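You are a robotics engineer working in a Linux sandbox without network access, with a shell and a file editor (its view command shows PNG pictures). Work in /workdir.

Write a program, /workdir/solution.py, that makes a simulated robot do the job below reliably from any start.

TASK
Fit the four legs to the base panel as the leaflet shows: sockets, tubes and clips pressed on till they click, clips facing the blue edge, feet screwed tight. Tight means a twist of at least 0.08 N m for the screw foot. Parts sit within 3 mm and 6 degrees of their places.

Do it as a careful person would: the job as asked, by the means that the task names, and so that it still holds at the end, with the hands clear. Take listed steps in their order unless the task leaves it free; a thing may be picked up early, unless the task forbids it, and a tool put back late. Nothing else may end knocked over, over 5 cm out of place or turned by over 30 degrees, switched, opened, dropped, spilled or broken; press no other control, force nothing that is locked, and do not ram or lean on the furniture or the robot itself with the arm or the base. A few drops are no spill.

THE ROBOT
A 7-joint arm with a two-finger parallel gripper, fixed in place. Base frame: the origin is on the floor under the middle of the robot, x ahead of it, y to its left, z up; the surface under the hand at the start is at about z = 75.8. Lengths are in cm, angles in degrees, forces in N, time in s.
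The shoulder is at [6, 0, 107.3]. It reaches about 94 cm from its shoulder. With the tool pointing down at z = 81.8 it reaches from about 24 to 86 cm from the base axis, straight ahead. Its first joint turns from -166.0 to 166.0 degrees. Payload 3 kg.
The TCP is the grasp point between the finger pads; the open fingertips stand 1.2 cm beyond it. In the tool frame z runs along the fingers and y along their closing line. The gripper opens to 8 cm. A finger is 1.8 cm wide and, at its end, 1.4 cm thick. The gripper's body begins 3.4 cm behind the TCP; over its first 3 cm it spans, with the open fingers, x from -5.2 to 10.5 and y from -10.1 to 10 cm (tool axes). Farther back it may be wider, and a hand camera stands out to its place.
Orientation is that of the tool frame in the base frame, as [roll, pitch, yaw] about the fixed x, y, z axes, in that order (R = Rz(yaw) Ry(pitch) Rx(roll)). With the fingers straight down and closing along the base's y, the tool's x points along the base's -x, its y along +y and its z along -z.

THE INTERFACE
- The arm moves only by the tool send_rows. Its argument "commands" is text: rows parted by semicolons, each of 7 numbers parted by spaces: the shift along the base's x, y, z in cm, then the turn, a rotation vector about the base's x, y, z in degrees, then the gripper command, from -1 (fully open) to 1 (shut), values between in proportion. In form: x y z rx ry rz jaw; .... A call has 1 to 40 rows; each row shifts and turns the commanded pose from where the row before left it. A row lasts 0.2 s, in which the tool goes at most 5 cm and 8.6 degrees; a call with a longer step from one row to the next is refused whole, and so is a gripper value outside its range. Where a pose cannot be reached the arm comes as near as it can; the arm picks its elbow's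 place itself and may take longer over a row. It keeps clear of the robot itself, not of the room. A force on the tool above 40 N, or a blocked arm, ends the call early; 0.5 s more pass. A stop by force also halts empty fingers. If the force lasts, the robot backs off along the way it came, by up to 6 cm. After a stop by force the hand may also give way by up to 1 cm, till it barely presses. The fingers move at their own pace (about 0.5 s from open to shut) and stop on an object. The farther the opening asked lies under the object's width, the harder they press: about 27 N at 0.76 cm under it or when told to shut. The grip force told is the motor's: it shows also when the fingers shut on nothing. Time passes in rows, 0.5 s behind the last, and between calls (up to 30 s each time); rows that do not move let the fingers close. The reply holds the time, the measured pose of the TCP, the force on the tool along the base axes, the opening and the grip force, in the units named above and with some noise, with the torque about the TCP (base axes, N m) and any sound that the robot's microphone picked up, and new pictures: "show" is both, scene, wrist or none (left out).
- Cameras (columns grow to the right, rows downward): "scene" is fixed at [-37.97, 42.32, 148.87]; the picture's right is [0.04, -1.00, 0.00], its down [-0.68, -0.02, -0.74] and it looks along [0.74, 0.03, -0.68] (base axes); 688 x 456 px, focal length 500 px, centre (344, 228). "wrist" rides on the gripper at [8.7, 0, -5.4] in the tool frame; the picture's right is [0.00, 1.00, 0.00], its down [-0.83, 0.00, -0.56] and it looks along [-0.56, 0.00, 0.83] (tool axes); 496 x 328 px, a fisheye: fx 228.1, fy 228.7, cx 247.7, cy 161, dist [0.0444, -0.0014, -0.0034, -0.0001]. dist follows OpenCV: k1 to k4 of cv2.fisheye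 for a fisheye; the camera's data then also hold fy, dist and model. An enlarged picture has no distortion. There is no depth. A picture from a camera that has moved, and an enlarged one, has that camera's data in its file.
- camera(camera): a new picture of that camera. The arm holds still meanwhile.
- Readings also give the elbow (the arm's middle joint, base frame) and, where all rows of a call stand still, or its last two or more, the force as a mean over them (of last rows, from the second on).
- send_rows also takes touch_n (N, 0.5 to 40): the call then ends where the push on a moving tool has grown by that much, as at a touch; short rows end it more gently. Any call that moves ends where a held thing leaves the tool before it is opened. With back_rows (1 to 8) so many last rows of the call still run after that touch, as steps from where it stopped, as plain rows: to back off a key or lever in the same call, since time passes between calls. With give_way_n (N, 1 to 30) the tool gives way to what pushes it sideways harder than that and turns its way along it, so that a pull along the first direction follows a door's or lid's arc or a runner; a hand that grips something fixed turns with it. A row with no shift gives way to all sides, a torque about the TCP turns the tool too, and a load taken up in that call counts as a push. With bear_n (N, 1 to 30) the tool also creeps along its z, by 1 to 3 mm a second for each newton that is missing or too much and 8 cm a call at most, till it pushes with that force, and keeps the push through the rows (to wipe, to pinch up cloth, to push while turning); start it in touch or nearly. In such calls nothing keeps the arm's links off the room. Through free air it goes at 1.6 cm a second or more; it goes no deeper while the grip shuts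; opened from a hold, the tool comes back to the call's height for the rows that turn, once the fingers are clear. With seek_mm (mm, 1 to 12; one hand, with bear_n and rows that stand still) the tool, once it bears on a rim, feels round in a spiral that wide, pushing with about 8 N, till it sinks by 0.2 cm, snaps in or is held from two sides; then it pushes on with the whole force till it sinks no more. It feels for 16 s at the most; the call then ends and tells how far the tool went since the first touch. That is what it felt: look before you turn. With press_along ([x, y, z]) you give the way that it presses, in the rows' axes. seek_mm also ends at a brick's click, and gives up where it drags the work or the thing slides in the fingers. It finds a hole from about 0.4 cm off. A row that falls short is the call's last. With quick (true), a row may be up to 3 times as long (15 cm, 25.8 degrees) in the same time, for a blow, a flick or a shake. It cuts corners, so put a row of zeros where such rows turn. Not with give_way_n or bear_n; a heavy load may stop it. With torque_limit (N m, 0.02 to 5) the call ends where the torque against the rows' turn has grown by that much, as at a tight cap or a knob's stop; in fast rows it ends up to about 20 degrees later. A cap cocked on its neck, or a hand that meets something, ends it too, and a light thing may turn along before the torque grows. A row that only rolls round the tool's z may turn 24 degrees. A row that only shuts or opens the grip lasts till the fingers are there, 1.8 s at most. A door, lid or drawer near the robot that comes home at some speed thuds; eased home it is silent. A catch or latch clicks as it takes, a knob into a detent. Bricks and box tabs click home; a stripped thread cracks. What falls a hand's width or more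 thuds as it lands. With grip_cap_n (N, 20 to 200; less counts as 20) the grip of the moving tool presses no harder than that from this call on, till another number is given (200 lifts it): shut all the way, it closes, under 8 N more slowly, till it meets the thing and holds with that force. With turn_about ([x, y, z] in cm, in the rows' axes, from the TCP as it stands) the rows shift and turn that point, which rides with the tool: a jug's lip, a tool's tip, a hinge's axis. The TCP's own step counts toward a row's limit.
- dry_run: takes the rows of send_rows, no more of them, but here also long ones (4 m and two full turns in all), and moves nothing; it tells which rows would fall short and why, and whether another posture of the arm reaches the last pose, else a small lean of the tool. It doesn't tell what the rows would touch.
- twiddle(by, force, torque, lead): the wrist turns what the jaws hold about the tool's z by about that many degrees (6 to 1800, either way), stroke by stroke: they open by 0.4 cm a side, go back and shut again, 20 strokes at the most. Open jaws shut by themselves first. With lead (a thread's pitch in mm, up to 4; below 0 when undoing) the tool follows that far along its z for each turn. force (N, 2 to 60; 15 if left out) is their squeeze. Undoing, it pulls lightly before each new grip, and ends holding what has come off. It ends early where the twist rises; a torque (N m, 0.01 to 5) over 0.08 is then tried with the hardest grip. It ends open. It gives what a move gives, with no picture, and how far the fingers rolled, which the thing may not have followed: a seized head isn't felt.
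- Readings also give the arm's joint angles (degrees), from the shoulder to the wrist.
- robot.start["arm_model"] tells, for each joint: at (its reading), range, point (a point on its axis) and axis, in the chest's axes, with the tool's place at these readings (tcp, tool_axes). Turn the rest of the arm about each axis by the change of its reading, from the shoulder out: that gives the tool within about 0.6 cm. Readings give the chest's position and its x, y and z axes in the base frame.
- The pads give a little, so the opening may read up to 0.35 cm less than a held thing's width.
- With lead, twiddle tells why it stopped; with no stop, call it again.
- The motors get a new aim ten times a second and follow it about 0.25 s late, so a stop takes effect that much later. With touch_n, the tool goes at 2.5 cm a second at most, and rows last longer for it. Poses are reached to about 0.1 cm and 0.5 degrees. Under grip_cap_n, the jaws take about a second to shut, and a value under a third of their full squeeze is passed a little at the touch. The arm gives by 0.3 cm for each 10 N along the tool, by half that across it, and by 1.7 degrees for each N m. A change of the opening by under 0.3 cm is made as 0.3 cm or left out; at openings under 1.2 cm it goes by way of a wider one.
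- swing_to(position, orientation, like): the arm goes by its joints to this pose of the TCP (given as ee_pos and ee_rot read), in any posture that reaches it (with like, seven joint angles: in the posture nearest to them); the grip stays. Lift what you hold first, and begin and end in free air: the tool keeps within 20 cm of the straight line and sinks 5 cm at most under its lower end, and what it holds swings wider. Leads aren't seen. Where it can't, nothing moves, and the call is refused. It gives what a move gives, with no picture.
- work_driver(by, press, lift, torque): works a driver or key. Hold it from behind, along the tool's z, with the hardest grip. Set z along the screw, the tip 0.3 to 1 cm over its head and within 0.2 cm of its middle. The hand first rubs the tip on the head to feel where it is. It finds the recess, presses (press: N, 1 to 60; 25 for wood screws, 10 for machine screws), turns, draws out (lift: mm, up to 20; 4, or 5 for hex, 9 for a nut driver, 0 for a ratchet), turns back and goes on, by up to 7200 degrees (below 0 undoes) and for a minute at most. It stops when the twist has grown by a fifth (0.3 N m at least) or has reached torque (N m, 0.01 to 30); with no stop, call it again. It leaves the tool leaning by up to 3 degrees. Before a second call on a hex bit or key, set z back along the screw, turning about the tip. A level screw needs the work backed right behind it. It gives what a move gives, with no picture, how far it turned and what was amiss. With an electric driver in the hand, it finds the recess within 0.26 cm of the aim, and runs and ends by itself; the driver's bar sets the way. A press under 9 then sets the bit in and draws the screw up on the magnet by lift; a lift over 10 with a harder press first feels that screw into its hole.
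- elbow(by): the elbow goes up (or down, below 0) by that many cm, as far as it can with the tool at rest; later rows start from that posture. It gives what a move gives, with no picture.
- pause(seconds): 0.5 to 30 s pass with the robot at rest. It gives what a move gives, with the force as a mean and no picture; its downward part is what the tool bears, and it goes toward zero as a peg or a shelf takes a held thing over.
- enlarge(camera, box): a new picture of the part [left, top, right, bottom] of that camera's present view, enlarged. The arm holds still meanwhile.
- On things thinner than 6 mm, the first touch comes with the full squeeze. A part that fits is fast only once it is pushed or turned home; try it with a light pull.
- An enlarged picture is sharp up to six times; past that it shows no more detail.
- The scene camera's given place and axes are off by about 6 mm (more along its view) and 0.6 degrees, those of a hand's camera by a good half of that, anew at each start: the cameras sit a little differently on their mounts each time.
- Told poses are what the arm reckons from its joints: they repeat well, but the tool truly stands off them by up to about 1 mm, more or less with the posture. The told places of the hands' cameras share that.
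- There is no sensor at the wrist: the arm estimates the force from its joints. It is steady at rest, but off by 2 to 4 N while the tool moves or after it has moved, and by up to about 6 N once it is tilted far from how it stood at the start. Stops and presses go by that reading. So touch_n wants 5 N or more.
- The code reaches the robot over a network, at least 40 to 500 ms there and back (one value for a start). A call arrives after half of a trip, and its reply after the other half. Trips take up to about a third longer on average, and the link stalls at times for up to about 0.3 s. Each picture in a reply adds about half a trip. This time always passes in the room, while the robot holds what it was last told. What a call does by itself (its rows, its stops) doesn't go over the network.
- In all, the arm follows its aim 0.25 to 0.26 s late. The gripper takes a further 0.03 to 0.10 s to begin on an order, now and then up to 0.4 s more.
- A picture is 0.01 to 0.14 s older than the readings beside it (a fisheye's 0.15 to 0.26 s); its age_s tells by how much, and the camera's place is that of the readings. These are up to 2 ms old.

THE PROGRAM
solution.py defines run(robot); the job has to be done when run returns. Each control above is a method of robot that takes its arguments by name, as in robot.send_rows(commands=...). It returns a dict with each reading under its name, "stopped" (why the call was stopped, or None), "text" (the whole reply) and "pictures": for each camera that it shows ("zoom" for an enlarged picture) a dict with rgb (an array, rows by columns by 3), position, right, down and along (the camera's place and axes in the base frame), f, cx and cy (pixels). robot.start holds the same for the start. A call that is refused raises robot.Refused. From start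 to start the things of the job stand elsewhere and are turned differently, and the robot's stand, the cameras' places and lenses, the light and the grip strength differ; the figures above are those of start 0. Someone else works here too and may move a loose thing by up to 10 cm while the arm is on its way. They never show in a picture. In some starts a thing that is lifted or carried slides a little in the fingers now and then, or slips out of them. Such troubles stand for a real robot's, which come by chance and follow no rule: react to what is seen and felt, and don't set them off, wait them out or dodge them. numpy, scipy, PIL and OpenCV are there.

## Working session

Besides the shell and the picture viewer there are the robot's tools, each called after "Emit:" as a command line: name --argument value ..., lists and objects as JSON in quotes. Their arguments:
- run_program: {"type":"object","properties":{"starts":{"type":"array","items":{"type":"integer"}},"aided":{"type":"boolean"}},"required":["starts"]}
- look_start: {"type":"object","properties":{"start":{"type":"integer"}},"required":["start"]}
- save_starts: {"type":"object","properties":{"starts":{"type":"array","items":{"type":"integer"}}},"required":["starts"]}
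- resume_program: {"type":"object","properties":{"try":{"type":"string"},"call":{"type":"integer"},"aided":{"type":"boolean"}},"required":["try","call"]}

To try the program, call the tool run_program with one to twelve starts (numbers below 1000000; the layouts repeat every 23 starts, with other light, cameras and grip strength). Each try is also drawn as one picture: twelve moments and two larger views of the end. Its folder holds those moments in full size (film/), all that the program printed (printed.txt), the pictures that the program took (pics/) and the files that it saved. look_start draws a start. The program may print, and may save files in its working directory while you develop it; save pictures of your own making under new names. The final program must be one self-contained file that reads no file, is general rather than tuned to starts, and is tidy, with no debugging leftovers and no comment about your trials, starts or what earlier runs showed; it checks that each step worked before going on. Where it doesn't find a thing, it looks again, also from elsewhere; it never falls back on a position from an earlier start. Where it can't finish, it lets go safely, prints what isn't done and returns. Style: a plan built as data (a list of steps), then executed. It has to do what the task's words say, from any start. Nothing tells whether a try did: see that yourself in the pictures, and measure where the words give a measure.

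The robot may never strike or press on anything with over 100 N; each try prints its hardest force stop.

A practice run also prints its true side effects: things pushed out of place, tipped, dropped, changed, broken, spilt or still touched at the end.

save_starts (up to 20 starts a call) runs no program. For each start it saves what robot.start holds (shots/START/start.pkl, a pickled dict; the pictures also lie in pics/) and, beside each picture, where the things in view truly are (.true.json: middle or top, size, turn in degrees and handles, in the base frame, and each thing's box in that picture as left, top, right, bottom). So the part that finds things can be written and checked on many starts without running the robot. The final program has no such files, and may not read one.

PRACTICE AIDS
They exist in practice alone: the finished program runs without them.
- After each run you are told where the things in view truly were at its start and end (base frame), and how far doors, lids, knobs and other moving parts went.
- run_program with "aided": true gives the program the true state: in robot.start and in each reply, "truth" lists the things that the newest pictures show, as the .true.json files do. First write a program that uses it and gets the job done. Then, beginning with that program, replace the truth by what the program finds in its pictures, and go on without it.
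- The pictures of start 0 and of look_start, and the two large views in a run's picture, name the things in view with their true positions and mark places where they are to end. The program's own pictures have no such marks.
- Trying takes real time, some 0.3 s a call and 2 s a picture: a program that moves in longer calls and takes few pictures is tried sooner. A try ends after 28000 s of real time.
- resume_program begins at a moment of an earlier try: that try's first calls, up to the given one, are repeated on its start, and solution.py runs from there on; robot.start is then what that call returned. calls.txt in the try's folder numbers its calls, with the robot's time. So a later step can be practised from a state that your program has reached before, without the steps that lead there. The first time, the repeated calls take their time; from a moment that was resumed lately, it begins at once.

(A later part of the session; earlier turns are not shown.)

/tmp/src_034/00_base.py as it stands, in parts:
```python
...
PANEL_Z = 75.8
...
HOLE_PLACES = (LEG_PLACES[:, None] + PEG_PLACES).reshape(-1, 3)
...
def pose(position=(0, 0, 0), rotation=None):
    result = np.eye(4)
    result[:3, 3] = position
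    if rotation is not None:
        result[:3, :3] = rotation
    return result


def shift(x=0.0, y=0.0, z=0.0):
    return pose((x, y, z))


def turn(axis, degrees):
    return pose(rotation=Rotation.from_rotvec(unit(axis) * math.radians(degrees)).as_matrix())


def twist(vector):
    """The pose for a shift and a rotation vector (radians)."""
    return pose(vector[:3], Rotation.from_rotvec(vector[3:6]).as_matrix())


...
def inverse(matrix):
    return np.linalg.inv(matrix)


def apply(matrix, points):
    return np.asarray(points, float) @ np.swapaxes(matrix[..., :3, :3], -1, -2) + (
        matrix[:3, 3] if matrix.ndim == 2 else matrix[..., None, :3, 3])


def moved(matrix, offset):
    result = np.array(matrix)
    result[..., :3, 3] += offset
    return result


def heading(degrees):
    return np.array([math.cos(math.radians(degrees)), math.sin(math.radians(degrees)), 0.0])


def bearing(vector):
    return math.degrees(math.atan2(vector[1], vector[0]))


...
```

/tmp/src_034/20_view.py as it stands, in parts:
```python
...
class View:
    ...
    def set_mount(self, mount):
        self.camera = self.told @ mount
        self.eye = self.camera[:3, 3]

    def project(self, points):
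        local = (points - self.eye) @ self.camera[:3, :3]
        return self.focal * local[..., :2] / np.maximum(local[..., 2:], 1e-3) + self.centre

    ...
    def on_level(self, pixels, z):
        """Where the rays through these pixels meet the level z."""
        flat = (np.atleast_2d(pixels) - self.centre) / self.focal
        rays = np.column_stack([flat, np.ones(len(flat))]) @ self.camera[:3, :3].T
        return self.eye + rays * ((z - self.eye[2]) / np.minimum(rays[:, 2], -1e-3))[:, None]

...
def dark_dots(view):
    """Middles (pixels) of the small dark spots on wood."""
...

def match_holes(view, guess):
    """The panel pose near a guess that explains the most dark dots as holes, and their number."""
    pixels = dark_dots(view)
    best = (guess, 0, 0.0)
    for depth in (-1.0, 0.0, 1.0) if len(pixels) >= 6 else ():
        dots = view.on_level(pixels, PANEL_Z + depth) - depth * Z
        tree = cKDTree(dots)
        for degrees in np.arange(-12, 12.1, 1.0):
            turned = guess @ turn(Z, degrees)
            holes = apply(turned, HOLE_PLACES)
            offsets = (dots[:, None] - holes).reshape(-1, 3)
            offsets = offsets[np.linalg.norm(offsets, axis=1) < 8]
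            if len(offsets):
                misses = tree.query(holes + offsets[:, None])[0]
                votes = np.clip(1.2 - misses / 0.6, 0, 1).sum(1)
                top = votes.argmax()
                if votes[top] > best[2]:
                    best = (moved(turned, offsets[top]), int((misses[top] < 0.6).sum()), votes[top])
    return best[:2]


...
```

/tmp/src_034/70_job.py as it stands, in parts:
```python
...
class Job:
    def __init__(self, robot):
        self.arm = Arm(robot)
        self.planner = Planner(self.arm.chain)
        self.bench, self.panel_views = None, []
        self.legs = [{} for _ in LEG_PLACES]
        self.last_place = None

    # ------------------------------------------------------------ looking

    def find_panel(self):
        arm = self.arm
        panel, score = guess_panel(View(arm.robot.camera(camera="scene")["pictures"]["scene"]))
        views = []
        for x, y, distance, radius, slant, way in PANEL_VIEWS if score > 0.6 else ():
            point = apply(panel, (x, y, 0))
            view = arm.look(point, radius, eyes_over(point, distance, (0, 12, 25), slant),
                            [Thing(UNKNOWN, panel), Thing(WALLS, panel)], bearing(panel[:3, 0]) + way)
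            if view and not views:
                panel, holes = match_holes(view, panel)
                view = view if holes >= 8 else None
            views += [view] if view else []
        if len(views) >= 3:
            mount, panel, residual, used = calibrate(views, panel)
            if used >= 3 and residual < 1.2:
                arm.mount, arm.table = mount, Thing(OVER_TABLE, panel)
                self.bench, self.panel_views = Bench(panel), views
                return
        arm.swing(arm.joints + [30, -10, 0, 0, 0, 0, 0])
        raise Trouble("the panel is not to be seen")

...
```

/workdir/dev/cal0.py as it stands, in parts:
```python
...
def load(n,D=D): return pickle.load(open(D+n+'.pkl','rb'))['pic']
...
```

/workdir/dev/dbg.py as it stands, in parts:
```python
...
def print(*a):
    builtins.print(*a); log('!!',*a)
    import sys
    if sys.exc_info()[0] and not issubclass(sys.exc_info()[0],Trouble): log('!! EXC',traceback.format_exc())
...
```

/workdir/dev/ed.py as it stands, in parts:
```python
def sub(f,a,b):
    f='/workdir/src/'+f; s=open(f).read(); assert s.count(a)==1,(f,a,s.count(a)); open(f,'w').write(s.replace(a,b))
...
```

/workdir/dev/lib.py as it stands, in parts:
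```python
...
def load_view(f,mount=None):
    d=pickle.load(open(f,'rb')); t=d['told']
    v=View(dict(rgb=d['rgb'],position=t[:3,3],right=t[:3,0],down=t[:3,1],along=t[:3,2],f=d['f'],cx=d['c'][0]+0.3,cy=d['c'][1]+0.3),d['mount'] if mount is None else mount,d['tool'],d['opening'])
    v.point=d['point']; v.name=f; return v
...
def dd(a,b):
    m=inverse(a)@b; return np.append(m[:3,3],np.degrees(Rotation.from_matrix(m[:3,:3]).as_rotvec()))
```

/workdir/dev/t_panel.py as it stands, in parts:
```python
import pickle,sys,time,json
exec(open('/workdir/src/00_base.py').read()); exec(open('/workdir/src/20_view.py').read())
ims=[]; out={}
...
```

```bash
cd /workdir; cat src/50_motion.py
```

```text
# ---------------------------------------------------------------- the arm itself

LONGEST_SWING = np.array([40, 40, 60, 60, 70, 70, 170])

# Ever narrower routes: the gap to keep, the number of random stops to try, and the share of a full swing.
ROUTE_TIERS = ((2.0, 0, 1.0), (1.6, 30, 0.6), (0.8, 80, 0.3))


class Arm:
    """Drives the robot and keeps its last readings."""

    def __init__(self, robot):
        self.robot, self.chain = robot, Chain(robot.start)
        self.mount = np.eye(4)
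        self.jaw = -1.0
        self.load, self.load_width = None, 0.0
        self.table = None
        self.sounds, self.has_popped = [], False
        self.note(robot.start)

    def note(self, reply):
        self.reply = reply
        self.pose = pose(reply["ee_pos"], Rotation.from_euler("xyz", reply["ee_rot"], degrees=True).as_matrix())
        self.joints = np.array(reply["joint angles"], float)
        self.opening = float(reply["gripper_width"])
        self.force = np.array(reply.get("mean force", reply["force"]), float)
        self.sounds += [row for row in reply["text"].splitlines() if row.startswith("heard")]
        self.has_popped |= any("pop" in sound for sound in self.sounds)
        return reply

    def call(self, name, **arguments):
        try:
            self.note(getattr(self.robot, name)(**arguments))
        except self.robot.Refused as refusal:
            raise Refusal(f"{name} was refused: {refusal}") from refusal
        if self.load and self.opening < 0.4 * self.load_width:
            self.load = None
            raise Trouble("the part slipped out of the fingers")
        return self.reply

    def body(self):
        return Body(self.chain, self.opening if self.load else 4 * (1 - self.jaw), self.load)

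    def rows(self, steps, **options):
        """Sends rows of shifts and turns; tells whether they ran to their end."""
        rows = [" ".join(f"{value:.4f}" for value in (*step, self.jaw)) for step in steps]
        for first in range(0, len(rows), 40):
            reply = self.call("send_rows", commands="; ".join(rows[first:first + 40]), **options)
            if reply["stopped"] or "leant" in reply["text"]:
                return False
        return True

    def rest(self, count=2):
        return self.rows([np.zeros(6)] * count)

    def glide(self, target, pace=2.0, rest=1, **options):
        """Moves in a straight line, by at most `pace` cm a row."""
        offset, rotation = difference(self.pose, target)
        count = max(1, math.ceil(max(np.linalg.norm(offset) / pace, np.linalg.norm(rotation) / 6)))
        return self.rows([np.append(offset, rotation) / count] * count + [np.zeros(6)] * rest, **options)

    def mind_contact(self):
        """Gives way if a move through free air has run into something."""
        if self.reply["stopped"] or np.linalg.norm(self.force) > 12:
            self.rows([np.append(0.03 * self.force, np.zeros(3))] * 2 + [np.zeros(6)])
            raise Trouble("the hand ran into something")

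    def settle_at(self, target, within=0.06):
        """Glides to a pose and takes out what is left of the error."""
        for _ in range(3):
            upright = self.glide(target, pace=1.5, rest=2)
            self.mind_contact()
            if not upright:
                raise Trouble("the arm cannot hold the tool that way")
            offset, rotation = difference(self.pose, target)
            if np.linalg.norm(offset) < within and np.linalg.norm(rotation) < within * 10:
                return
        if np.linalg.norm(offset) > 0.4:
            raise Trouble("the arm fell short")

    def feel_along(self, target, pace=0.5):
        """Glides to a pose unless something is in the way; tells whether it got there."""
        before = self.force
        way = unit(target[:3, 3] - self.pose[:3, 3])
        for _ in range(5):
            if self.glide(target, pace, rest=2, touch_n=9):
                return (before - self.force) @ way < 9
            self.rest(3)
            if (before - self.force) @ way > 6:
                break
        return False

    def has_clicked(self):
        return any("snap" in sound or "click" in sound for sound in self.sounds)

    def press(self, lowest, unloaded, hardest):
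        """Pushes down step by step, at most to the height `lowest`; eases off and tells whether it clicked."""
        while not self.has_clicked() and self.force[2] - unloaded < hardest and self.pose[2, 3] > lowest:
            if not self.rows([[0, 0, -0.15, 0, 0, 0], np.zeros(6), np.zeros(6)]):
                break
        self.rows([[0, 0, 0.03 * max(self.force[2] - unloaded - 2, 0), 0, 0, 0], np.zeros(6), np.zeros(6)])
        return self.has_clicked()

    def seek(self):
        """Feels round for the opening under a part that bears on a rim."""
        self.rows([np.zeros(6)] * 2, bear_n=8, seek_mm=4, press_along=[0, 0, -1])

    def open_to(self, width):
        self.jaw = float(np.clip(1 - width / 4, -1, 1))
        self.rest(1)

    def close_on(self, width):
        self.open_to(0)
        self.load_width = width
        if not -0.6 < self.opening - width < 0.3:
            raise Trouble("the fingers did not close on the part")

    def release(self, width):
        """Opens by little steps at first, so that the fingers do not jerk what they held."""
        for gap in (0.25, 0.6):
            self.open_to(min(self.load_width + gap, width))
        self.open_to(width)

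    def swing(self, joints):
        """Goes to a posture by the joints, or else in rows along the same way."""
        target = self.chain.tool_at(joints)[0]
        try:
            self.call("swing_to", position=target[:3, 3].tolist(), orientation=roll_pitch_yaw(target),
                      like=[float(angle) for angle in joints])
        except Refusal:
            count = int(np.abs(joints - self.joints).max() / 1.2) + 2
            tools = self.chain.tool_at(np.linspace(self.joints, joints, count))
            self.rows([np.append(*difference(*ends)) for ends in zip(tools, tools[1:])] + [np.zeros(6)])
            if "robot's body" in str(self.reply["stopped"]) or np.abs(joints - self.joints).max() > 30:
                raise
        self.mind_contact()

    def travel(self, goal, things):
        """Swings to a posture; tells whether there was a clear way."""
        router = Router(self.body(), things, self.load and self.table)
        for margin, samples, stride in ROUTE_TIERS:
            postures = router.route(self.joints, goal, margin, samples)
            if postures is not None:
                for first, second in zip(postures, postures[1:]):
                    count = math.ceil((np.abs(second - first) / LONGEST_SWING).max() / stride - 0.01)
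                    for joints in np.linspace(first, second, count + 1)[1:]:
                        self.swing(joints)
                return True
        return False

    def come_to(self, joints, tools, things):
        """Travels to the last of some tool poses that lead away from a posture."""
        postures = self.chain.follow(joints, tools)
        if postures is None or not self.travel(postures[-1], things):
            raise Trouble("there is no clear way for the arm")
        self.settle_at(tools[-1], 0.15)

    def picture(self, point, radius):
        """An enlarged picture from the hand camera of a ball about a point."""
        local = apply(inverse(self.pose @ CAMERA), point)
        distance, aside = np.linalg.norm(local), math.hypot(local[0], local[1])
        lens = self.robot.start["pictures"]["wrist"]
        off_axis = math.atan2(aside, local[2])
        middle = lens["f"] * off_axis * (1 + 0.04 * off_axis ** 2) * local[:2] / max(aside, 1e-6)
        half = max(lens["f"] * 0.95 * math.atan(radius / distance), 36)
        rows, columns = np.shape(lens["rgb"])[:2]
        column, row = np.clip(middle + [lens["cx"], lens["cy"]], 30, [columns - 30, rows - 30])
        box = [max(column - half, 0), max(row - half, 0), min(column + half, columns), min(row + half, rows)]
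        reply = self.robot.enlarge(camera="wrist", box=[int(value) for value in box])
        return View(reply["pictures"]["zoom"], self.mount, self.pose, self.opening)

    def look(self, point, radius, eyes, things, turned=None):
        """A picture from the best of the places `eyes`, a list of (place, cost); None if none will do."""
        if not eyes:
            return None
        tools, costs = [], []
        for eye, cost in eyes:
            for roll in range(0, 360, 30):
                camera = frame(eye, point - eye, heading(roll + 90) + 0.01 * Z) @ turn(X, -10)
                tool = camera @ inverse(CAMERA)
                tools.append(tool)
                off = 0 if turned is None else angle_between(heading(roll), heading(turned))
                costs.append(cost + (angle_between(tool[:3, 2], -Z) / 60) ** 2 + (off / 25) ** 2)
        joints, strain = self.chain.reach(tools)
        costs = np.array(costs) + strain + np.abs(joints - self.joints) @ [0.4, 0.4, 1, 0.4, 1, 0.5, 0.6] / 100
        body = self.body()
        free = (index for index in np.argsort(costs)[:np.isfinite(costs).sum()][:200]
                if body.gap(things, joints[index]) >= 2.2)
        for index in itertools.islice(free, 5):
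            with suppress(Refusal):
                if self.travel(joints[index], things):
                    self.rest(1)
                    return self.picture(point, radius)
        return None


def eyes_over(point, distance, slants=(0, 15, 30, 45), ideal=0, headings=range(0, 360, 30)):
    """Camera places around a point, the dearer the more their slant differs from the ideal."""
    return [(point + distance * (math.cos(math.radians(slant)) * Z + math.sin(math.radians(slant)) * heading(way)),
             (abs(slant - ideal) / 15) ** 1.5)
            for slant in slants for way in (headings if slant else [0])]
```

```bash
cd /workdir; grep -h "^mount" runs/0[23]*/log.txt | sort | uniq | awk '{print}' | head -70; ls runs | tail -60 | tr '\n' ' '
```

```text
mount [ 0.01  0.18 -0.19]
mount [ 0.01 -0.25 -0.75]
mount [ 0.02 -0.01 -0.26]
mount [ 0.03 -0.2   0.58]
mount [ 0.06 -0.13 -0.25]
mount [ 0.1  -0.04  0.07]
mount [ 0.13 -0.01  0.36]
mount [ 0.16  0.09 -0.18]
mount [ 0.16 -0.03  0.46]
mount [ 0.16 -0.25  0.01]
mount [ 0.18  0.16 -0.13]
mount [ 0.18 -0.04 -0.01]
mount [ 0.2   0.02 -0.28]
mount [ 0.24  0.32 -0.09]
mount [ 0.33 -0.1  -0.04]
mount [ 0.37  0.33 -0.67]
mount [-0.01  0.26 -0.05]
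mount [-0.02  0.19  0.42]
mount [-0.06  0.05 -0.44]
mount [-0.06  0.14  0.26]
mount [-0.16  0.14 -0.27]
mount [-0.16  0.24  0.29]
mount [-0.16  0.29 -0.62]
mount [-0.19  0.28 -0.09]
mount [-0.19 -0.23  0.07]
mount [-0.2   0.4   0.41]
mount [-0.23  0.02  0.43]
mount [-0.24 -0.03  0.07]
mount [-0.24 -0.1  -0.39]
mount [-0.28 -0.18 -0.77]
mount [-0.29  0.04  0.15]
mount [-0.31 -0.2  -0.04]
mount [0.13 0.04 0.85]
mount [0.23 0.28 0.73]
012_start18 012_start19 012_start2 012_start3 012_start6 013_start1 013_start11 014_start23 014_start27 014_start28 014_start30 014_start34 014_start36 015_start28 016_start34 017_start34 018_start34 019_start34 020_start34 021_start25 021_start26 021_start29 021_start31 021_start32 021_start33 021_start42 022_start35 022_start37 022_start38 022_start39 022_start40 022_start41 022_start50 024_start37 025_start37 026_start46 026_start47 026_start48 026_start49 026_start51 026_start52 026_start53 028_start52 029_start52 030_start52 031_start20 031_start21 031_start22 031_start24 031_start54 031_start55 031_start56 033_start56 034_start43 034_start44 034_start45 034_start57 034_start58 034_start59 034_start60 
```

```bash
cd /workdir; cp -r src /tmp/src_034b; python - <<'E'
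exec(open('/workdir/dev/ed.py').read())
s=open('/workdir/src/20_view.py').read()
i=s.index('def match_holes')
new='''def best_shift(dots, holes, farthest):
    """The shift that lays the most holes on dots, and about how many these are."""
    shifts = np.vstack([np.zeros(3), (dots[:, None] - holes).reshape(-1, 3)])
    shifts = shifts[np.linalg.norm(shifts, axis=1) <= farthest]
    misses = cKDTree(dots).query(holes + shifts[:, None])[0]
    votes = np.clip(1.2 - misses / 0.6, 0, 1).sum(1) - 0.05 * np.linalg.norm(shifts, axis=1)
    return shifts[votes.argmax()], votes.max()


def match_holes(view, guess):
    """The panel pose near a guess that explains the most dark dots as holes, and about their number."""
    pixels = dark_dots(view)
    best = (guess, 0.0)
    for depth in (-1.0, 0.0, 1.0) if len(pixels) >= 6 else ():
        dots = view.on_level(pixels, PANEL_Z + depth) - depth * Z
        for degrees in np.arange(-12, 12.1, 1.0):
            turned = guess @ turn(Z, degrees)
            offset, votes = best_shift(dots, apply(turned, HOLE_PLACES), 8)
            if votes > best[1]:
                best = (moved(turned, offset), votes)
    return best


def calibrate(views, panel):
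    """Camera mount and panel pose from the holes in several views, the residual and the views that served."""
    dots = [dark_dots(view) for view in views]
    state = np.zeros(10)

    def place(values):
        for view in views:
            view.set_mount(twist(values[:6]))
        return panel @ twist([*values[6:9], 0, 0, values[9]])

    def residuals(values, pairs):
        holes = apply(place(values), HOLE_PLACES)
        errors = [(view.project(holes[index]) - pixels).ravel() for view, index, pixels in pairs]
        return np.concatenate(errors + [values[:3] * 0.3, values[3:6] * 15, values[8:9] * 40])

    for slack, gate in ((3.0, 0.8), (1.5, 0.6), (0, 0.4), (0, 0.2)):
        holes = apply(place(state), HOLE_PLACES)
        pairs = []
        for view, pixels in zip(views, dots):
            if len(pixels):
                level = view.on_level(pixels, holes[0, 2])
                offset, votes = best_shift(level, holes, slack)
                distance, nearest = cKDTree(level).query(holes + offset)
                if votes > 3.2 or not slack:
                    pairs.append((view, np.nonzero(distance < gate)[0], pixels[nearest[distance < gate]]))
        solution = least_squares(residuals, state, loss="soft_l1", f_scale=0.3, args=(pairs,))
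        state = solution.x
    used = sum(len(index) >= 5 for _, index, _ in pairs)
    return twist(state[:6]), place(state), float(np.std(solution.fun)), used
'''
open('/workdir/src/20_view.py','w').write(s[:i]+new)
sub('70_job.py','view = view if holes >= 8 else None','view = view if holes > 6.5 else None')
E
cat > /tmp/c45.py <<'E'
exec(open('/workdir/dev/lib.py').read())
import re
rng=np.random.default_rng(int(sys.argv[1]))
for d in sys.argv[2:]:
    fs=sorted(glob.glob(d+'/v*.pkl'))
    if len(fs)<14: continue
    views=[load_view(f,np.eye(4)) for f in fs[:4]]
    p0=pose(np.append(views[0].point[:2],PANEL_Z))
    th=pickle.load(open(fs[4],'rb'))['things']
    if th: guess=th[0][1]; m0=pickle.load(open(fs[15],'rb'))['mount']
    else: guess=p0@turn(Z,44.7)@shift(3,0,0); m0=twist([0.54,-0.2,-0.43,0.0082,0.0005,0.0014])
    base=[v.told@m0 for v in views]
    out=[]
    for k in range(5):
        if k==0: m=m0
        else:
            a=rng.uniform(0,360); m=twist(np.append(heading(a)*(0.4+0.2*k)+[0,0,rng.normal()*0.6],np.radians(rng.normal(size=3)*0.4)))
        for v,b in zip(views,base): v.told=b@inverse(m); v.set_mount(np.eye(4))
        t=time.time()
        p,h=match_holes(views[0],guess@twist([*rng.normal(size=2)*1.5,0,0,0,rng.normal()*0.04]))
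        mm,p,res,used=calibrate(views,p)
        out.append('%.0f %d %.2f e%.2f'%(h,used,res,np.linalg.norm(dd(m,mm)[:3])))
    print(d[5:],' | '.join(out),'%.1fs'%(time.time()-t),flush=True)
E
(OMP_NUM_THREADS=1 python /tmp/c45.py 1 runs/034* runs/031* runs/026* > /tmp/a.txt 2>&1 &  OMP_NUM_THREADS=1 python /tmp/c45.py 2 runs/021* runs/022* runs/014* > /tmp/b.txt 2>&1; wait); cat /tmp/a.txt /tmp/b.txt
```

```text
034_start43 13 4 0.10 e0.03 | 12 4 0.10 e0.03 | 13 4 0.10 e0.03 | 14 4 0.10 e0.03 | 16 4 0.11 e0.03 0.2s
034_start44 13 4 0.09 e0.03 | 16 4 0.09 e0.03 | 15 4 0.09 e0.03 | 14 4 0.10 e0.03 | 11 4 0.10 e0.03 0.3s
034_start45 13 4 0.12 e0.03 | 14 4 0.12 e0.02 | 15 4 0.12 e0.02 | 13 4 0.12 e0.02 | 15 4 0.12 e0.02 0.2s
034_start57 12 4 0.16 e0.05 | 15 4 0.16 e0.05 | 15 4 0.17 e0.05 | 14 4 0.17 e0.05 | 12 4 0.17 e0.05 0.3s
034_start58 13 4 0.15 e0.03 | 13 4 0.15 e0.03 | 14 4 0.15 e0.03 | 13 4 0.15 e0.03 | 16 4 0.15 e0.03 0.3s
034_start59 14 4 0.31 e0.04 | 14 4 0.31 e0.04 | 16 4 0.31 e0.04 | 14 4 0.31 e0.04 | 13 4 0.31 e0.04 0.3s
034_start60 15 4 0.16 e0.04 | 14 4 0.16 e0.04 | 15 4 0.17 e0.04 | 13 4 0.17 e0.04 | 12 4 0.17 e0.04 0.2s
031_start20 14 4 0.16 e0.04 | 16 4 0.16 e0.04 | 16 4 0.16 e0.04 | 11 4 0.16 e0.04 | 6 4 0.17 e0.04 0.3s
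031_start21 14 4 0.08 e0.04 | 12 4 0.08 e0.04 | 16 4 0.08 e0.04 | 12 4 0.09 e0.04 | 14 4 0.09 e0.04 0.3s
031_start22 14 4 0.16 e0.06 | 15 4 0.16 e0.06 | 15 4 0.16 e0.06 | 14 4 0.16 e0.06 | 11 4 0.16 e0.06 0.2s
031_start24 16 4 0.37 e0.10 | 11 4 0.37 e0.10 | 10 4 0.37 e0.09 | 14 4 0.37 e0.09 | 13 4 0.37 e0.10 0.3s
031_start54 15 4 0.09 e0.04 | 11 4 0.09 e0.04 | 15 4 0.10 e0.04 | 12 4 0.10 e0.04 | 16 4 0.10 e0.04 0.2s
031_start55 14 4 0.08 e0.04 | 15 4 0.08 e0.04 | 16 4 0.09 e0.04 | 13 4 0.08 e0.04 | 15 4 0.09 e0.04 0.4s
031_start56 16 4 0.11 e0.02 | 14 4 0.11 e0.02 | 15 4 0.11 e0.02 | 11 4 0.11 e0.02 | 15 4 0.12 e0.02 0.3s
026_start46 16 4 0.45 e0.05 | 16 4 0.45 e0.05 | 16 4 0.45 e0.05 | 13 4 0.45 e0.05 | 12 4 0.45 e0.05 0.2s
026_start47 12 4 0.17 e0.04 | 15 4 0.18 e0.04 | 14 4 0.18 e0.04 | 14 4 0.18 e0.04 | 16 4 0.18 e0.04 0.3s
026_start48 13 4 0.35 e0.05 | 13 4 0.35 e0.05 | 13 4 0.36 e0.05 | 15 4 0.36 e0.05 | 15 4 0.36 e0.05 0.3s
026_start49 13 4 0.10 e0.04 | 15 4 0.11 e0.04 | 14 4 0.11 e0.04 | 13 4 0.10 e0.04 | 11 4 0.11 e0.04 0.4s
026_start51 12 4 0.19 e0.07 | 13 4 0.20 e0.07 | 15 4 0.20 e0.07 | 16 4 0.20 e0.07 | 14 4 0.20 e0.07 0.3s
026_start52 16 4 0.11 e0.02 | 16 4 0.11 e0.02 | 12 4 0.11 e0.02 | 13 4 0.12 e0.02 | 13 4 0.12 e0.02 0.3s
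026_start53 15 4 0.16 e0.09 | 12 4 0.16 e0.09 | 16 4 0.17 e0.09 | 14 4 0.17 e0.09 | 11 4 0.17 e0.09 0.4s
021_start25 12 4 0.17 e0.05 | 16 4 0.17 e0.05 | 13 4 0.17 e0.05 | 12 4 0.17 e0.05 | 14 4 0.17 e0.05 0.3s
021_start26 14 4 0.32 e0.07 | 14 4 0.32 e0.07 | 14 4 0.32 e0.07 | 11 4 0.32 e0.07 | 16 4 0.32 e0.07 0.3s
021_start29 16 4 0.12 e0.03 | 13 4 0.12 e0.03 | 11 4 0.12 e0.03 | 12 4 0.13 e0.03 | 12 4 0.13 e0.03 0.2s
021_start31 16 4 0.18 e0.04 | 14 4 0.18 e0.04 | 12 4 0.18 e0.04 | 12 4 0.18 e0.04 | 14 4 0.18 e0.04 0.2s
021_start32 14 4 0.17 e0.11 | 16 4 0.17 e0.12 | 14 4 0.17 e0.11 | 13 4 0.17 e0.11 | 13 4 0.17 e0.12 0.3s
021_start33 14 4 0.10 e0.03 | 14 4 0.11 e0.04 | 11 4 0.11 e0.04 | 10 4 0.11 e0.04 | 12 4 0.11 e0.03 0.3s
021_start42 15 4 0.34 e0.01 | 10 4 0.34 e0.01 | 12 4 0.34 e0.01 | 12 4 0.34 e0.01 | 16 4 0.34 e0.01 0.3s
022_start35 14 4 0.30 e0.02 | 15 4 0.30 e0.02 | 16 4 0.30 e0.02 | 12 4 0.30 e0.02 | 14 4 0.30 e0.02 0.3s
022_start37 15 4 0.09 e0.05 | 8 4 0.11 e0.05 | 12 4 0.10 e0.05 | 13 4 0.10 e0.05 | 16 4 0.10 e0.06 0.3s
022_start38 15 4 0.05 e0.02 | 14 4 0.06 e0.02 | 10 4 0.06 e0.02 | 16 4 0.06 e0.02 | 14 4 0.07 e0.02 0.3s
022_start39 11 4 0.37 e0.02 | 13 4 0.37 e0.02 | 15 4 0.36 e0.03 | 15 4 0.37 e0.03 | 15 4 0.37 e0.02 0.3s
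022_start40 13 4 0.14 e0.06 | 13 4 0.14 e0.06 | 12 4 0.15 e0.06 | 15 4 0.15 e0.06 | 16 4 0.15 e0.06 0.4s
022_start41 16 4 0.11 e0.03 | 15 4 0.11 e0.03 | 16 4 0.11 e0.03 | 14 4 0.12 e0.03 | 15 4 0.12 e0.03 0.3s
022_start50 14 4 0.35 e0.12 | 10 4 0.35 e0.12 | 14 4 0.35 e0.12 | 12 4 0.35 e0.12 | 15 4 0.35 e0.12 0.3s
014_start23 16 4 0.17 e0.03 | 11 4 0.17 e0.03 | 13 4 0.17 e0.02 | 15 4 0.17 e0.02 | 16 4 0.17 e0.02 0.2s
014_start27 11 4 0.23 e0.02 | 12 4 0.23 e0.02 | 12 4 0.23 e0.02 | 11 4 0.23 e0.02 | 13 4 0.23 e0.02 0.3s
014_start28 13 4 0.31 e0.06 | 11 4 0.31 e0.06 | 12 4 0.31 e0.06 | 11 4 0.31 e0.06 | 10 4 0.31 e0.06 0.3s
014_start30 11 4 0.13 e0.03 | 16 4 0.14 e0.03 | 13 4 0.13 e0.03 | 13 4 0.14 e0.03 | 15 4 0.14 e0.03 0.3s
014_start34 15 4 0.07 e0.02 | 14 4 0.08 e0.02 | 15 4 0.08 e0.02 | 16 4 0.08 e0.02 | 15 4 0.08 e0.02 0.2s
014_start36 16 4 0.18 e0.02 | 16 4 0.18 e0.02 | 12 4 0.18 e0.02 | 12 4 0.19 e0.02 | 16 4 0.18 e0.02 0.4s
```

```bash
cd /workdir; python - <<'E'
exec(open('/workdir/dev/ed.py').read())
sub('20_view.py','for depth in (-1.0, 0.0, 1.0) if','for depth in np.arange(-2, 2.1, 0.5) if')
sub('70_job.py','''        self.last_place = None

    # ------------------------------------------------------------ looking''','''        self.last_place = None
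        self.search_headings = itertools.count(0, 50)

    # ------------------------------------------------------------ looking''')
sub('70_job.py','''        views = []
        for x, y, distance''','''        views, turned = [], next(self.search_headings)
        for x, y, distance''')
sub('70_job.py','bearing(panel[:3, 0]) + way)','bearing(panel[:3, 0]) + way + turned)')
E
for n in 43 57 58 59; do echo "=== $n"; grep -n '!!' runs/034_start$n/log.txt; done
```

```text
=== 43
351:!! press on the front right tube: the part slipped out of the fingers
482:!! press on the front right clip: the part slipped out of the fingers
669:!! put in the front left foot: the foot is not where it was
807:!! All four legs are fitted.
=== 57
174:!! press on the front right socket: the fingers did not close on the part
722:!! All four legs are fitted.
=== 58
268:!! press on the rear right tube: the tube is not where it was
748:!! All four legs are fitted.
=== 59
407:!! press on the front right tube: the tube is not where it was
783:!! All four legs are fitted.
```

```bash
cd /workdir; sed -n 150,205p runs/034_start57/log.txt | cut -c1-260; echo ======; sed -n 245,290p runs/034_start58/log.txt | cut -c1-230
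```

```text
    128 send_ 250.70 [46.81, 20.01, 78.48] [-179.9, -0.1, -179.4] F [-5.1, -1.1, 14.0] w 4.10 q    
    129 send_ 252.10 [46.82, 20.01, 78.43] [-179.9, -0.2, -179.4] F [-6.0, -1.7, 16.4] w 4.10 q    
    130 send_ 253.50 [46.83, 20.01, 78.39] [-179.9, -0.2, -179.4] F [-7.0, -2.3, 19.0] w 4.10 q    
    131 send_ 254.90 [46.83, 19.99, 78.16] [180.0, 0.0, -179.4] F [-4.8, -1.8, 17.9] w 4.10 q    
    132 send_ 256.30 [46.83, 20.0, 77.96] [-179.9, -0.1, -179.4] F [-5.3, -1.9, 17.2] w 4.10 q    heard: snap
    133 send_ 257.80 [46.83, 20.0, 77.96] [180.0, -0.1, -179.4] F [0.0, 0.5, 5.9] w 4.10 q    
    134 send_ 259.80 [46.83, 20.0, 77.96] [180.0, -0.1, -179.4] F [-0.6, 0.7, 1.4] w 4.40 q    
    135 send_ 261.30 [46.83, 20.0, 77.96] [180.0, -0.1, -179.4] F [-0.6, 0.7, 1.3] w 4.70 q    
    136 send_ 262.50 [46.83, 20.0, 77.96] [180.0, -0.1, -179.4] F [-0.6, 0.8, 1.3] w 6.10 q    
    137 send_ 265.00 [46.8, 19.97, 83.76] [180.0, 0.0, -179.9] F [-1.2, 0.7, -1.5] w 6.10 q    
    138 picture [46.9 20.  76.7] 5.50
confirm 138 score 0.75 off [-0.02  0.01 -0.08] [ 0.  -0.3 -0. ] 
== socket 3 T 372.29
take socket [ 43.11 -19.05  75.97] (0, 0, 0) cost 2.39 open 6.10 path 2
    139 send_ 268.00 [46.8, 19.97, 83.75] [180.0, 0.0, -179.9] F [-1.3, 0.7, -1.5] w 6.10 q    
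    140 swing 270.00 [42.62, -0.39, 88.54] [-179.9, 0.0, -169.7] F [-1.0, 1.5, 0.5] w 6.10 q [0, -9, 0, 162, 0, 27, -11] dq 0.6  
    141 swing 271.90 [43.09, -19.1, 83.23] [-179.8, -0.2, -159.6] F [-0.7, 2.5, 0.8] w 6.10 q [-26, 8, -2, 153, 0, 19, -47] dq 1.4  
    142 send_ 273.30 [43.11, -19.03, 83.29] [-179.9, -0.2, -159.6] F [-0.9, 1.7, 0.8] w 6.10 q    
    143 picture [ 43.1 -19.1  76. ] 5.50
see_again 143 [-0.01 -0.   -0.02] score 0.76 
    144 send_ 275.30 [43.11, -19.03, 83.28] [-179.9, -0.2, -159.6] F [-0.9, 1.7, 0.8] w 6.10 q    
    145 send_ 279.10 [43.15, -18.93, 77.33] [-179.9, 0.3, -159.6] F [-0.3, 1.2, 0.8] w 6.10 q   {'touch_n': 9} 
    146 send_ 280.50 [43.06, -19.12, 77.21] [-179.9, -0.2, -159.6] F [-0.2, 1.7, 1.4] w 6.10 q    
    147 send_ 281.90 [43.07, -19.11, 77.21] [-179.9, -0.2, -159.6] F [-0.2, 1.8, 1.5] w 0.00 q    
!! press on the front right socket: the fingers did not close on the part
recover
    148 send_ 283.10 [43.07, -19.11, 77.21] [-179.9, -0.2, -159.6] F [-0.2, 1.8, 1.5] w 1.00 q    
    149 send_ 285.40 [43.08, -19.04, 83.18] [-179.9, -0.2, -159.6] F [-0.1, 1.5, -0.5] w 1.00 q    
    150 send_ 286.90 [43.08, -19.05, 83.16] [-179.9, -0.2, -159.6] F [-0.2, 1.5, -0.5] w 7.95 q    
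    151 swing 289.80 [43.71, -18.83, 98.04] [-178.2, -9.4, 118.9] F [-0.4, 1.5, -1.3] w 7.95 q [-25, -10, -3, 142, 4, 56, 31] dq 2.9  
    152 send_ 290.80 [43.72, -18.83, 98.02] [-178.3, -9.4, 119.0] F [-0.4, 1.5, -1.2] w 7.95 q    
    153 picture [ 43.1 -19.1  75.8] 19
    154 swing 293.80 [43.23, -20.41, 98.01] [176.5, -9.5, -178.6] F [-0.4, 0.8, -0.5] w 7.95 q [-26, -8, -3, 141, -2, 58, -28] dq 2.6  
    155 send_ 294.80 [43.22, -20.4, 98.0] [176.6, -9.5, -178.7] F [-0.4, 0.8, -0.4] w 7.95 q    
    156 picture [ 43.1 -19.1  75.8] 19
stock [0, 0, 0, 0, 0] l0.89 b0.77 b0.73 t0.85 f0.84 t0.84 t0.82 f0.82 f0.81 f0.80 c0.78 c0.78 t0.73 s0.58 T 391.84
== socket 3 T 391.84
take socket [ 39.97 -23.58  75.93] (0, 0, 0) cost 0.39 open 6.10 path 2
    157 send_ 299.70 [43.22, -20.4, 98.0] [176.6, -9.5, -178.7] F [-0.5, 0.8, -0.4] w 6.05 q    
    158 swing 301.70 [39.98, -23.65, 83.21] [-179.9, -0.1, -160.9] F [1.0, 1.8, -0.7] w 6.05 q [-34, 8, -1, 154, 0, 19, -54] dq 0.6  
    159 send_ 303.10 [39.97, -23.52, 83.25] [-179.9, -0.1, -160.9] F [0.5, 1.9, -0.7] w 6.05 q    
    160 picture [ 40.  -23.6  75.9] 5.50
see_again 160 [ 0.02  0.05 -0.01] score 0.81 
    161 send_ 305.10 [40.08, -23.5, 83.24] [179.6, -0.1, -160.9] F [-0.4, 1.3, -1.2] w 6.05 q    
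    162 send_ 308.90 [39.93, -23.51, 77.22] [-179.9, -0.1, -160.9] F [-1.2, 1.7, 2.1] w 6.05 q   {'touch_n': 9} 
    163 send_ 310.40 [39.93, -23.51, 77.22] [-179.9, -0.1, -160.9] F [-1.2, 1.6, 2.2] w 6.05 q    
    164 send_ 312.10 [39.94, -23.54, 77.22] [-179.9, -0.1, -161.0] F [-1.7, 2.2, 1.3] w 4.10 q    
    165 send_ 314.10 [39.99, -23.53, 80.72] [-179.9, -0.1, -161.0] F [0.0, 1.6, -1.3] w 4.10 q    
took w 4.10
    166 swing 318.40 [40.05, -8.34, 85.86] [-179.8, -0.1, 90.2] F [-1.0, 0.3, -0.4] w 4.10 q [-14, -6, 0, 165, 0, 21, 76] dq 0.4  
    167 swing 319.90 [46.89, -10.01, 80.8] [-179.8, -0.1, 90.2] F [-2.7, 1.7, -0.2] w 4.10 q [-14, 13, 0, 152, 0, 16, 76] dq 0.5  
    168 send_ 321.30 [46.84, -10.0, 80.78] [179.8, 0.1, 89.7] F [-2.2, 1.8, -0.1] w 4.10 q    
    169 picture [ 46.8 -10.   78.3] 5.50
see_load 169 score 0.72 tcp moved [-0.    0.02 -0.01] [-0.1 -0.1 -0.6] 
aim offset [-0.02  0.03]
    170 send_ 324.00 [46.81, -9.93, 79.61] [179.9, 0.1, 89.2] F [-0.8, 0.7, 0.0] w 4.10 q    
======
    204 send_ 380.70 [30.56, 58.82, 85.69] [41.5, -88.6, -56.3] F [-1.2, -7.4, 3.2] w 5.09 q    
    205 send_ 383.10 [36.36, 57.27, 85.36] [41.3, -88.6, -56.1] F [0.3, -7.3, 2.8] w 5.09 q    
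    206 picture [30.5 58.8 82.1] 8.00
confirm 206 score 0.78 off [-0.03  0.02 -0.  ] [ 0.2 -0.1  0. ] 
== tube 1 T 458.62
    207 swing 390.80 [55.84, 47.22, 89.9] [122.2, -26.1, -134.2] F [-0.9, -4.4, 2.8] w 5.09 q [25, 60, 8, 60, 43, 98, -9] dq 0.7  
    208 swing 393.20 [74.67, 29.91, 89.23] [153.8, 18.8, -106.9] F [-0.8, -2.1, 1.6] w 5.09 q [14, 60, 4, 52, 26, 83, -68] dq 1.0  
    209 send_ 394.30 [74.65, 29.94, 89.22] [153.7, 18.7, -107.0] F [-0.7, -2.2, 1.4] w 5.09 q    
    210 picture [69.4 37.6 75.6] 7.00
see_again 210 [-0.08  0.13  0.  ] score 0.82 
vote tube 210 0.00 0.60 up -0.0 
    211 swing 398.10 [66.59, 42.14, 87.27] [-177.8, -11.4, -161.5] F [2.0, -0.6, 1.1] w 5.09 q [36, 57, -4, 58, 4, 77, 14] dq 0.4  
    212 swing 401.10 [57.67, 53.81, 89.84] [-172.0, 25.4, 144.4] F [3.2, 0.5, 2.7] w 5.09 q [59, 53, -11, 64, -18, 71, 96] dq 0.7  
    213 send_ 402.10 [57.68, 53.8, 89.84] [-171.9, 25.4, 144.5] F [3.3, 0.4, 2.7] w 5.09 q    
    214 picture [62.9 47.3 75.5] 7.00
see_again 214 [ 0.19 -0.16 -0.01] score 0.81 
vote tube 214 11.50 1.00 up -0.0 
take tube [66.28 42.36 75.53] (8.2, 90, 0) cost 2.31 open 5.10 path 2
    215 send_ 404.00 [57.68, 53.8, 89.84] [-171.9, 25.3, 144.5] F [3.2, 0.4, 2.6] w 5.09 q    
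    216 swing 405.80 [64.87, 44.43, 86.53] [179.8, 0.3, 123.9] F [0.6, -0.5, 1.1] w 5.09 q [38, 47, -1, 78, 1, 54, 93] dq 1.1  
    217 swing 406.90 [64.94, 44.38, 81.57] [179.9, 0.0, 123.9] F [0.9, -2.5, 1.6] w 5.09 q [38, 52, -1, 77, 1, 51, 93] dq 1.0  
    218 send_ 408.40 [64.92, 44.39, 81.44] [179.9, 0.0, 124.0] F [0.8, -2.2, 1.5] w 5.09 q    
    219 picture [66.3 42.4 75.5] 8.00
!! press on the rear right tube: the tube is not where it was
recover
    220 send_ 410.20 [64.91, 44.4, 81.44] [-179.9, 0.4, 124.0] F [0.8, -2.5, 1.5] w 7.99 q    
    221 swing 412.50 [66.69, 42.63, 98.01] [-179.0, -9.1, 119.3] F [0.7, -1.2, 2.3] w 7.99 q [32, 41, 2, 72, 8, 68, 90] dq 0.7  
    222 send_ 414.30 [66.68, 42.63, 98.0] [-179.0, -9.1, 119.3] F [0.7, -1.2, 2.3] w 7.99 q    
    223 picture [66.3 42.4 75.8] 19
    224 swing 417.20 [69.75, 34.19, 96.16] [163.7, -27.5, 156.5] F [0.6, -3.3, 2.6] w 7.99 q [16, 43, 7, 73, 27, 74, 39] dq 2.3  
    225 send_ 418.30 [69.85, 34.12, 96.18] [163.7, -27.4, 156.6] F [0.7, -3.7, 3.4] w 7.99 q    
    226 picture [66.3 42.4 75.8] 19
stock [0, 0, 0, 0, 0] l0.88 b0.72 b0.66 t0.81 f0.80 t0.79 f0.78 f0.78 f0.76 c0.71 c0.67 t0.76 T 491.52
== tube 1 T 491.52
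    227 swing 427.20 [64.35, 18.89, 93.33] [147.6, -5.8, -166.9] F [0.0, -2.0, 1.1] w 7.99 q [5, 25, 6, 107, 34, 61, -22] dq 1.7  
    228 swing 429.70 [50.92, 5.34, 89.19] [153.8, 18.6, -137.0] F [0.3, -0.8, 1.3] w 7.99 q [-4, 7, 3, 140, 42, 49, -82] dq 1.0  
    229 send_ 430.70 [50.93, 5.34, 89.15] [153.8, 18.5, -137.0] F [0.6, -1.0, 1.2] w 7.99 q    
    230 picture [50.2 14.6 75.5] 7.00
see_again 230 [ 0.05  0.18 -0.01] score 0.76 
vote tube 230 0.00 -1.00 up -0.0 
take tube [52.4  20.13 75.54] (9.2, 90, 0) cost 2.02 open 5.10 path 2
    231 send_ 433.10 [50.93, 5.34, 89.15] [153.8, 18.5, -137.0] F [0.6, -1.0, 1.2] w 5.09 q    
    232 swing 435.20 [51.14, 16.98, 81.49] [-180.0, -0.6, -111.8] F [1.3, 0.2, 0.1] w 5.09 q [22, 18, -1, 140, 0, 22, -47] dq 1.3  
    233 send_ 436.60 [51.14, 16.95, 81.62] [-180.0, -0.4, -111.9] F [1.1, 0.4, 0.3] w 5.09 q    
    234 picture [52.4 20.1 75.5] 8.00
see_again 234 [ 0.01 -0.    0.01] score 0.80 
```

```bash
cd /workdir; sed -n 392,425p runs/034_start59/log.txt | cut -c1-230; echo ======; sed -n 655,690p runs/034_start43/log.txt | cut -c1-230
```

```text
see_load 317 score 0.84 tcp moved [-0.   -0.06 -0.08] [0.  0.1 0.2] 
    318 send_ 639.40 [71.29, 1.3, 81.27] [-168.6, -31.3, 111.7] F [-2.0, 0.8, -2.0] w 3.07 q    
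    319 send_ 641.50 [71.26, 1.28, 80.27] [-168.6, -31.3, 111.7] F [-1.6, 1.0, -1.9] w 3.07 q   {'touch_n': 9} 
    320 send_ 643.10 [71.27, 1.28, 80.28] [-168.6, -31.3, 112.2] F [-1.8, 0.7, -1.3] w 3.38 q    
    321 send_ 644.70 [71.26, 1.29, 80.27] [-168.6, -31.3, 112.2] F [-1.9, 0.6, -1.2] w 3.66 q    
    322 send_ 646.00 [71.26, 1.29, 80.27] [-168.6, -31.3, 112.2] F [-1.9, 0.6, -1.2] w 5.08 q    
    323 send_ 648.20 [73.51, -1.08, 85.38] [-168.6, -31.3, 112.2] F [-0.9, 0.9, -2.6] w 5.08 q    
take tube [68.96  4.98 77.35] (9.2, 90, 0) cost 2.18 open 5.10 path 2
    324 send_ 655.50 [73.5, -1.08, 85.37] [-168.6, -31.3, 112.2] F [-0.9, 1.0, -2.7] w 5.08 q    
    325 swing 657.10 [73.48, -1.17, 90.34] [-168.6, -31.2, 112.2] F [-0.9, 0.3, -3.0] w 5.08 q [-9, 51, 3, 65, 18, 91, 54] dq 0.2  
    326 swing 660.20 [72.8, 0.09, 91.77] [165.2, -6.7, -153.2] F [-0.9, 0.6, -0.7] w 5.08 q [-4, 38, 2, 84, 9, 71, -32] dq 0.5  
    327 swing 663.30 [70.67, 1.99, 94.35] [179.7, 0.1, -60.2] F [-0.7, 0.4, -2.2] w 5.08 q [0, 25, 2, 104, -1, 52, -117] dq 2.2  
    328 swing 664.80 [70.66, 2.02, 83.31] [179.7, 0.1, -60.3] F [-0.9, -0.3, -2.1] w 5.08 q [0, 36, 2, 105, -2, 40, -116] dq 2.4  
    329 send_ 666.40 [70.69, 1.98, 83.35] [179.7, 0.1, -60.3] F [-1.2, -0.3, -2.2] w 5.08 q    
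    330 picture [69.   5.  77.3] 8.00
!! press on the front right tube: the tube is not where it was
recover
    331 send_ 668.20 [70.71, 1.97, 83.36] [180.0, 0.0, -60.0] F [-0.8, 0.2, -1.6] w 6.08 q    
    332 send_ 670.50 [70.72, 1.95, 89.35] [-179.9, 0.0, -60.0] F [-0.7, 0.7, -1.4] w 6.08 q    
    333 send_ 671.80 [70.71, 1.94, 89.34] [180.0, 0.0, -60.0] F [-0.7, 0.7, -1.4] w 7.97 q    
    334 swing 676.20 [69.98, 8.22, 97.76] [-171.4, -11.6, 176.1] F [-1.8, 0.8, -1.7] w 7.97 q [9, 30, 0, 88, -6, 75, 14] dq 0.3  
    335 send_ 677.30 [69.99, 8.2, 97.76] [-171.5, -11.6, 176.2] F [-1.9, 0.8, -1.7] w 7.97 q    
    336 picture [69.   5.  75.8] 19
    337 swing 679.90 [69.83, 3.89, 98.02] [176.3, -9.6, -148.6] F [-1.6, 0.6, -1.9] w 7.97 q [4, 27, 0, 93, -1, 70, -27] dq 0.4  
    338 send_ 681.00 [69.83, 3.86, 98.03] [176.4, -9.6, -148.7] F [-1.9, 0.4, -1.7] w 7.97 q    
    339 picture [69.   5.  75.8] 19
stock [0, 0, 0, 0, 0] l0.90 b0.88 b0.82 f0.86 f0.80 c0.79 c0.78 f0.76 f0.66 t0.88 T 761.85
== tube 3 T 761.85
take tube [68.15  4.86 77.35] (7.0, 90, 0) cost 2.53 open 5.10 path 2
    340 send_ 689.00 [69.83, 3.86, 98.03] [176.4, -9.6, -148.7] F [-1.9, 0.4, -1.7] w 5.08 q    
    341 swing 692.20 [68.78, 3.75, 83.32] [179.7, 0.0, -60.2] F [-1.5, 0.4, -0.5] w 5.08 q [2, 33, 1, 109, -1, 38, -115] dq 1.5  
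    342 send_ 693.70 [68.78, 3.77, 83.34] [179.7, 0.1, -60.3] F [-1.3, 0.5, -0.6] w 5.08 q    
    343 picture [68.1  4.9 77.4] 8.00
see_again 343 [-0.42  0.67  0.01] score 0.85 
======
    515 twidd 942.00 [44.69, 37.61, 90.14] [-179.7, 0.3, -135.5] F [-0.6, -1.5, -0.7] w 6.82 q   {'by': 720, 'force': 15, 'torque': 0.15, 'lead': 3.0} fingers rolled: 720.0|strokes: 6
    516 twidd 977.90 [44.71, 37.55, 89.9] [-179.1, -0.5, -79.1] F [0.0, -1.9, -1.9] w 6.80 q   {'by': 720, 'force': 15, 'torque': 0.15, 'lead': 3.0} fingers rolled: 335.0|strokes: 5|stopped: the twist at the wrist rose to the torq
    517 send_ 978.70 [44.71, 37.55, 89.9] [-179.1, -0.5, -79.1] F [-0.0, -1.9, -1.9] w 7.11 q    
    518 send_ 980.70 [44.6, 37.62, 95.9] [-179.0, -0.5, -79.2] F [1.6, -0.4, -0.7] w 7.11 q    
    519 picture [44.7 37.7 87.8] 5.50
confirm 519 score 0.76 off [-0.01 -0.06 -0.11] [-0.4 -0.3 -0. ] 
== foot 2 T 994.67
take foot [ 6.53 39.35 76.65] (0, 0) cost 0.18 open 7.30 path 2
    520 send_ 984.30 [44.59, 37.61, 95.89] [-179.1, -0.5, -79.1] F [1.5, -0.5, -0.6] w 7.39 q    
    521 swing 986.60 [21.66, 37.02, 94.49] [-179.7, -0.9, -29.7] F [0.3, -1.6, 1.4] w 7.39 q [53, -14, 15, 154, 4, 39, -86] dq 1.1  
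    522 swing 988.30 [6.49, 39.31, 89.7] [179.9, -0.4, 19.0] F [2.5, -1.1, -0.5] w 7.39 q [86, -7, 4, 157, 0, 30, -110] dq 3.9  
    523 swing 989.30 [6.46, 39.3, 84.79] [179.9, -0.3, 18.8] F [2.0, -1.5, -0.7] w 7.39 q [85, 2, 4, 158, -1, 20, -108] dq 4.4  
    524 send_ 990.50 [6.47, 39.31, 84.82] [179.9, -0.3, 18.8] F [1.8, -1.5, -0.7] w 7.39 q    
    525 picture [ 6.5 39.3 76.6] 5.50
!! put in the front left foot: the foot is not where it was
recover
    526 send_ 991.90 [6.47, 39.32, 84.71] [179.9, -0.3, 18.8] F [1.6, -1.4, -0.6] w 8.01 q    
    527 swing 994.40 [6.4, 40.46, 95.85] [176.8, -3.5, -51.6] F [-0.2, -1.1, 0.3] w 8.01 q [84, -12, 5, 150, 2, 47, -40] dq 3.1  
    528 swing 996.80 [5.71, 39.96, 98.01] [-177.3, -9.7, -121.3] F [0.0, -0.7, -1.8] w 8.01 q [87, -13, 2, 146, 4, 57, 28] dq 2.5  
    529 send_ 997.60 [5.7, 39.97, 98.0] [-177.2, -9.6, -121.3] F [0.4, -0.9, -1.8] w 8.01 q    
    530 picture [ 6.5 39.3 75.8] 19
    531 swing 999.60 [10.02, 40.62, 97.73] [170.4, -11.9, -86.1] F [0.9, -1.1, -1.4] w 8.01 q [81, -9, 0, 142, 8, 61, -16] dq 0.7  
    532 send_ 1000.40 [10.01, 40.62, 97.74] [170.5, -11.9, -86.2] F [1.0, -1.1, -1.3] w 8.01 q    
    533 picture [ 6.5 39.3 75.8] 19
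stock [0, 0, 0, 0, 0] l0.92 b0.85 b0.85 f0.83 f0.73 T 1012.03
== foot 2 T 1012.03
take foot [46.21 29.92 76.62] (15, 0) cost 0.70 open 7.30 path 2
    534 send_ 1004.70 [10.01, 40.62, 97.74] [170.5, -11.9, -86.2] F [1.0, -1.2, -1.3] w 7.30 q    
    535 swing 1006.80 [29.07, 39.67, 96.89] [175.1, -13.6, -148.1] F [1.3, -2.1, -1.0] w 7.30 q [65, -2, -9, 135, 12, 57, 18] dq 9.5  
    536 swing 1008.70 [47.57, 29.13, 95.58] [179.9, -15.2, 149.8] F [-0.8, -2.7, -0.8] w 7.30 q [32, 6, -1, 128, 17, 54, 51] dq 2.4  
    537 swing 1009.90 [47.46, 29.16, 84.54] [-180.0, -15.1, 150.0] F [1.3, -2.0, 0.1] w 7.30 q [32, 18, 0, 130, 21, 40, 46] dq 2.2  
    538 send_ 1011.10 [47.65, 29.17, 84.58] [179.7, -14.5, 150.1] F [1.3, -1.8, -0.8] w 7.30 q    
    539 picture [46.2 29.9 76.6] 5.50
see_again 539 [-0.01 -0.02 -0.02] score 0.78 
    540 send_ 1012.50 [47.44, 29.11, 84.45] [180.0, -15.0, 150.0] F [1.0, -1.3, -0.8] w 7.30 q    
    541 send_ 1013.70 [47.54, 29.11, 84.58] [180.0, -15.0, 150.0] F [0.5, -1.4, -1.6] w 7.30 q    
```

```bash
cd /workdir; dev/mk; awk 'length>120' src/*.py | head; (OMP_NUM_THREADS=1 timeout 400 python dev/t_job.py plain 3 2>&1 | tail -5); cp -r src /tmp/src_035
```

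```text
plain 3 ok 89s takes 17 calls 410 short 0 tiers [55, 1, 0] noroute 0 rt 6s gap  
```

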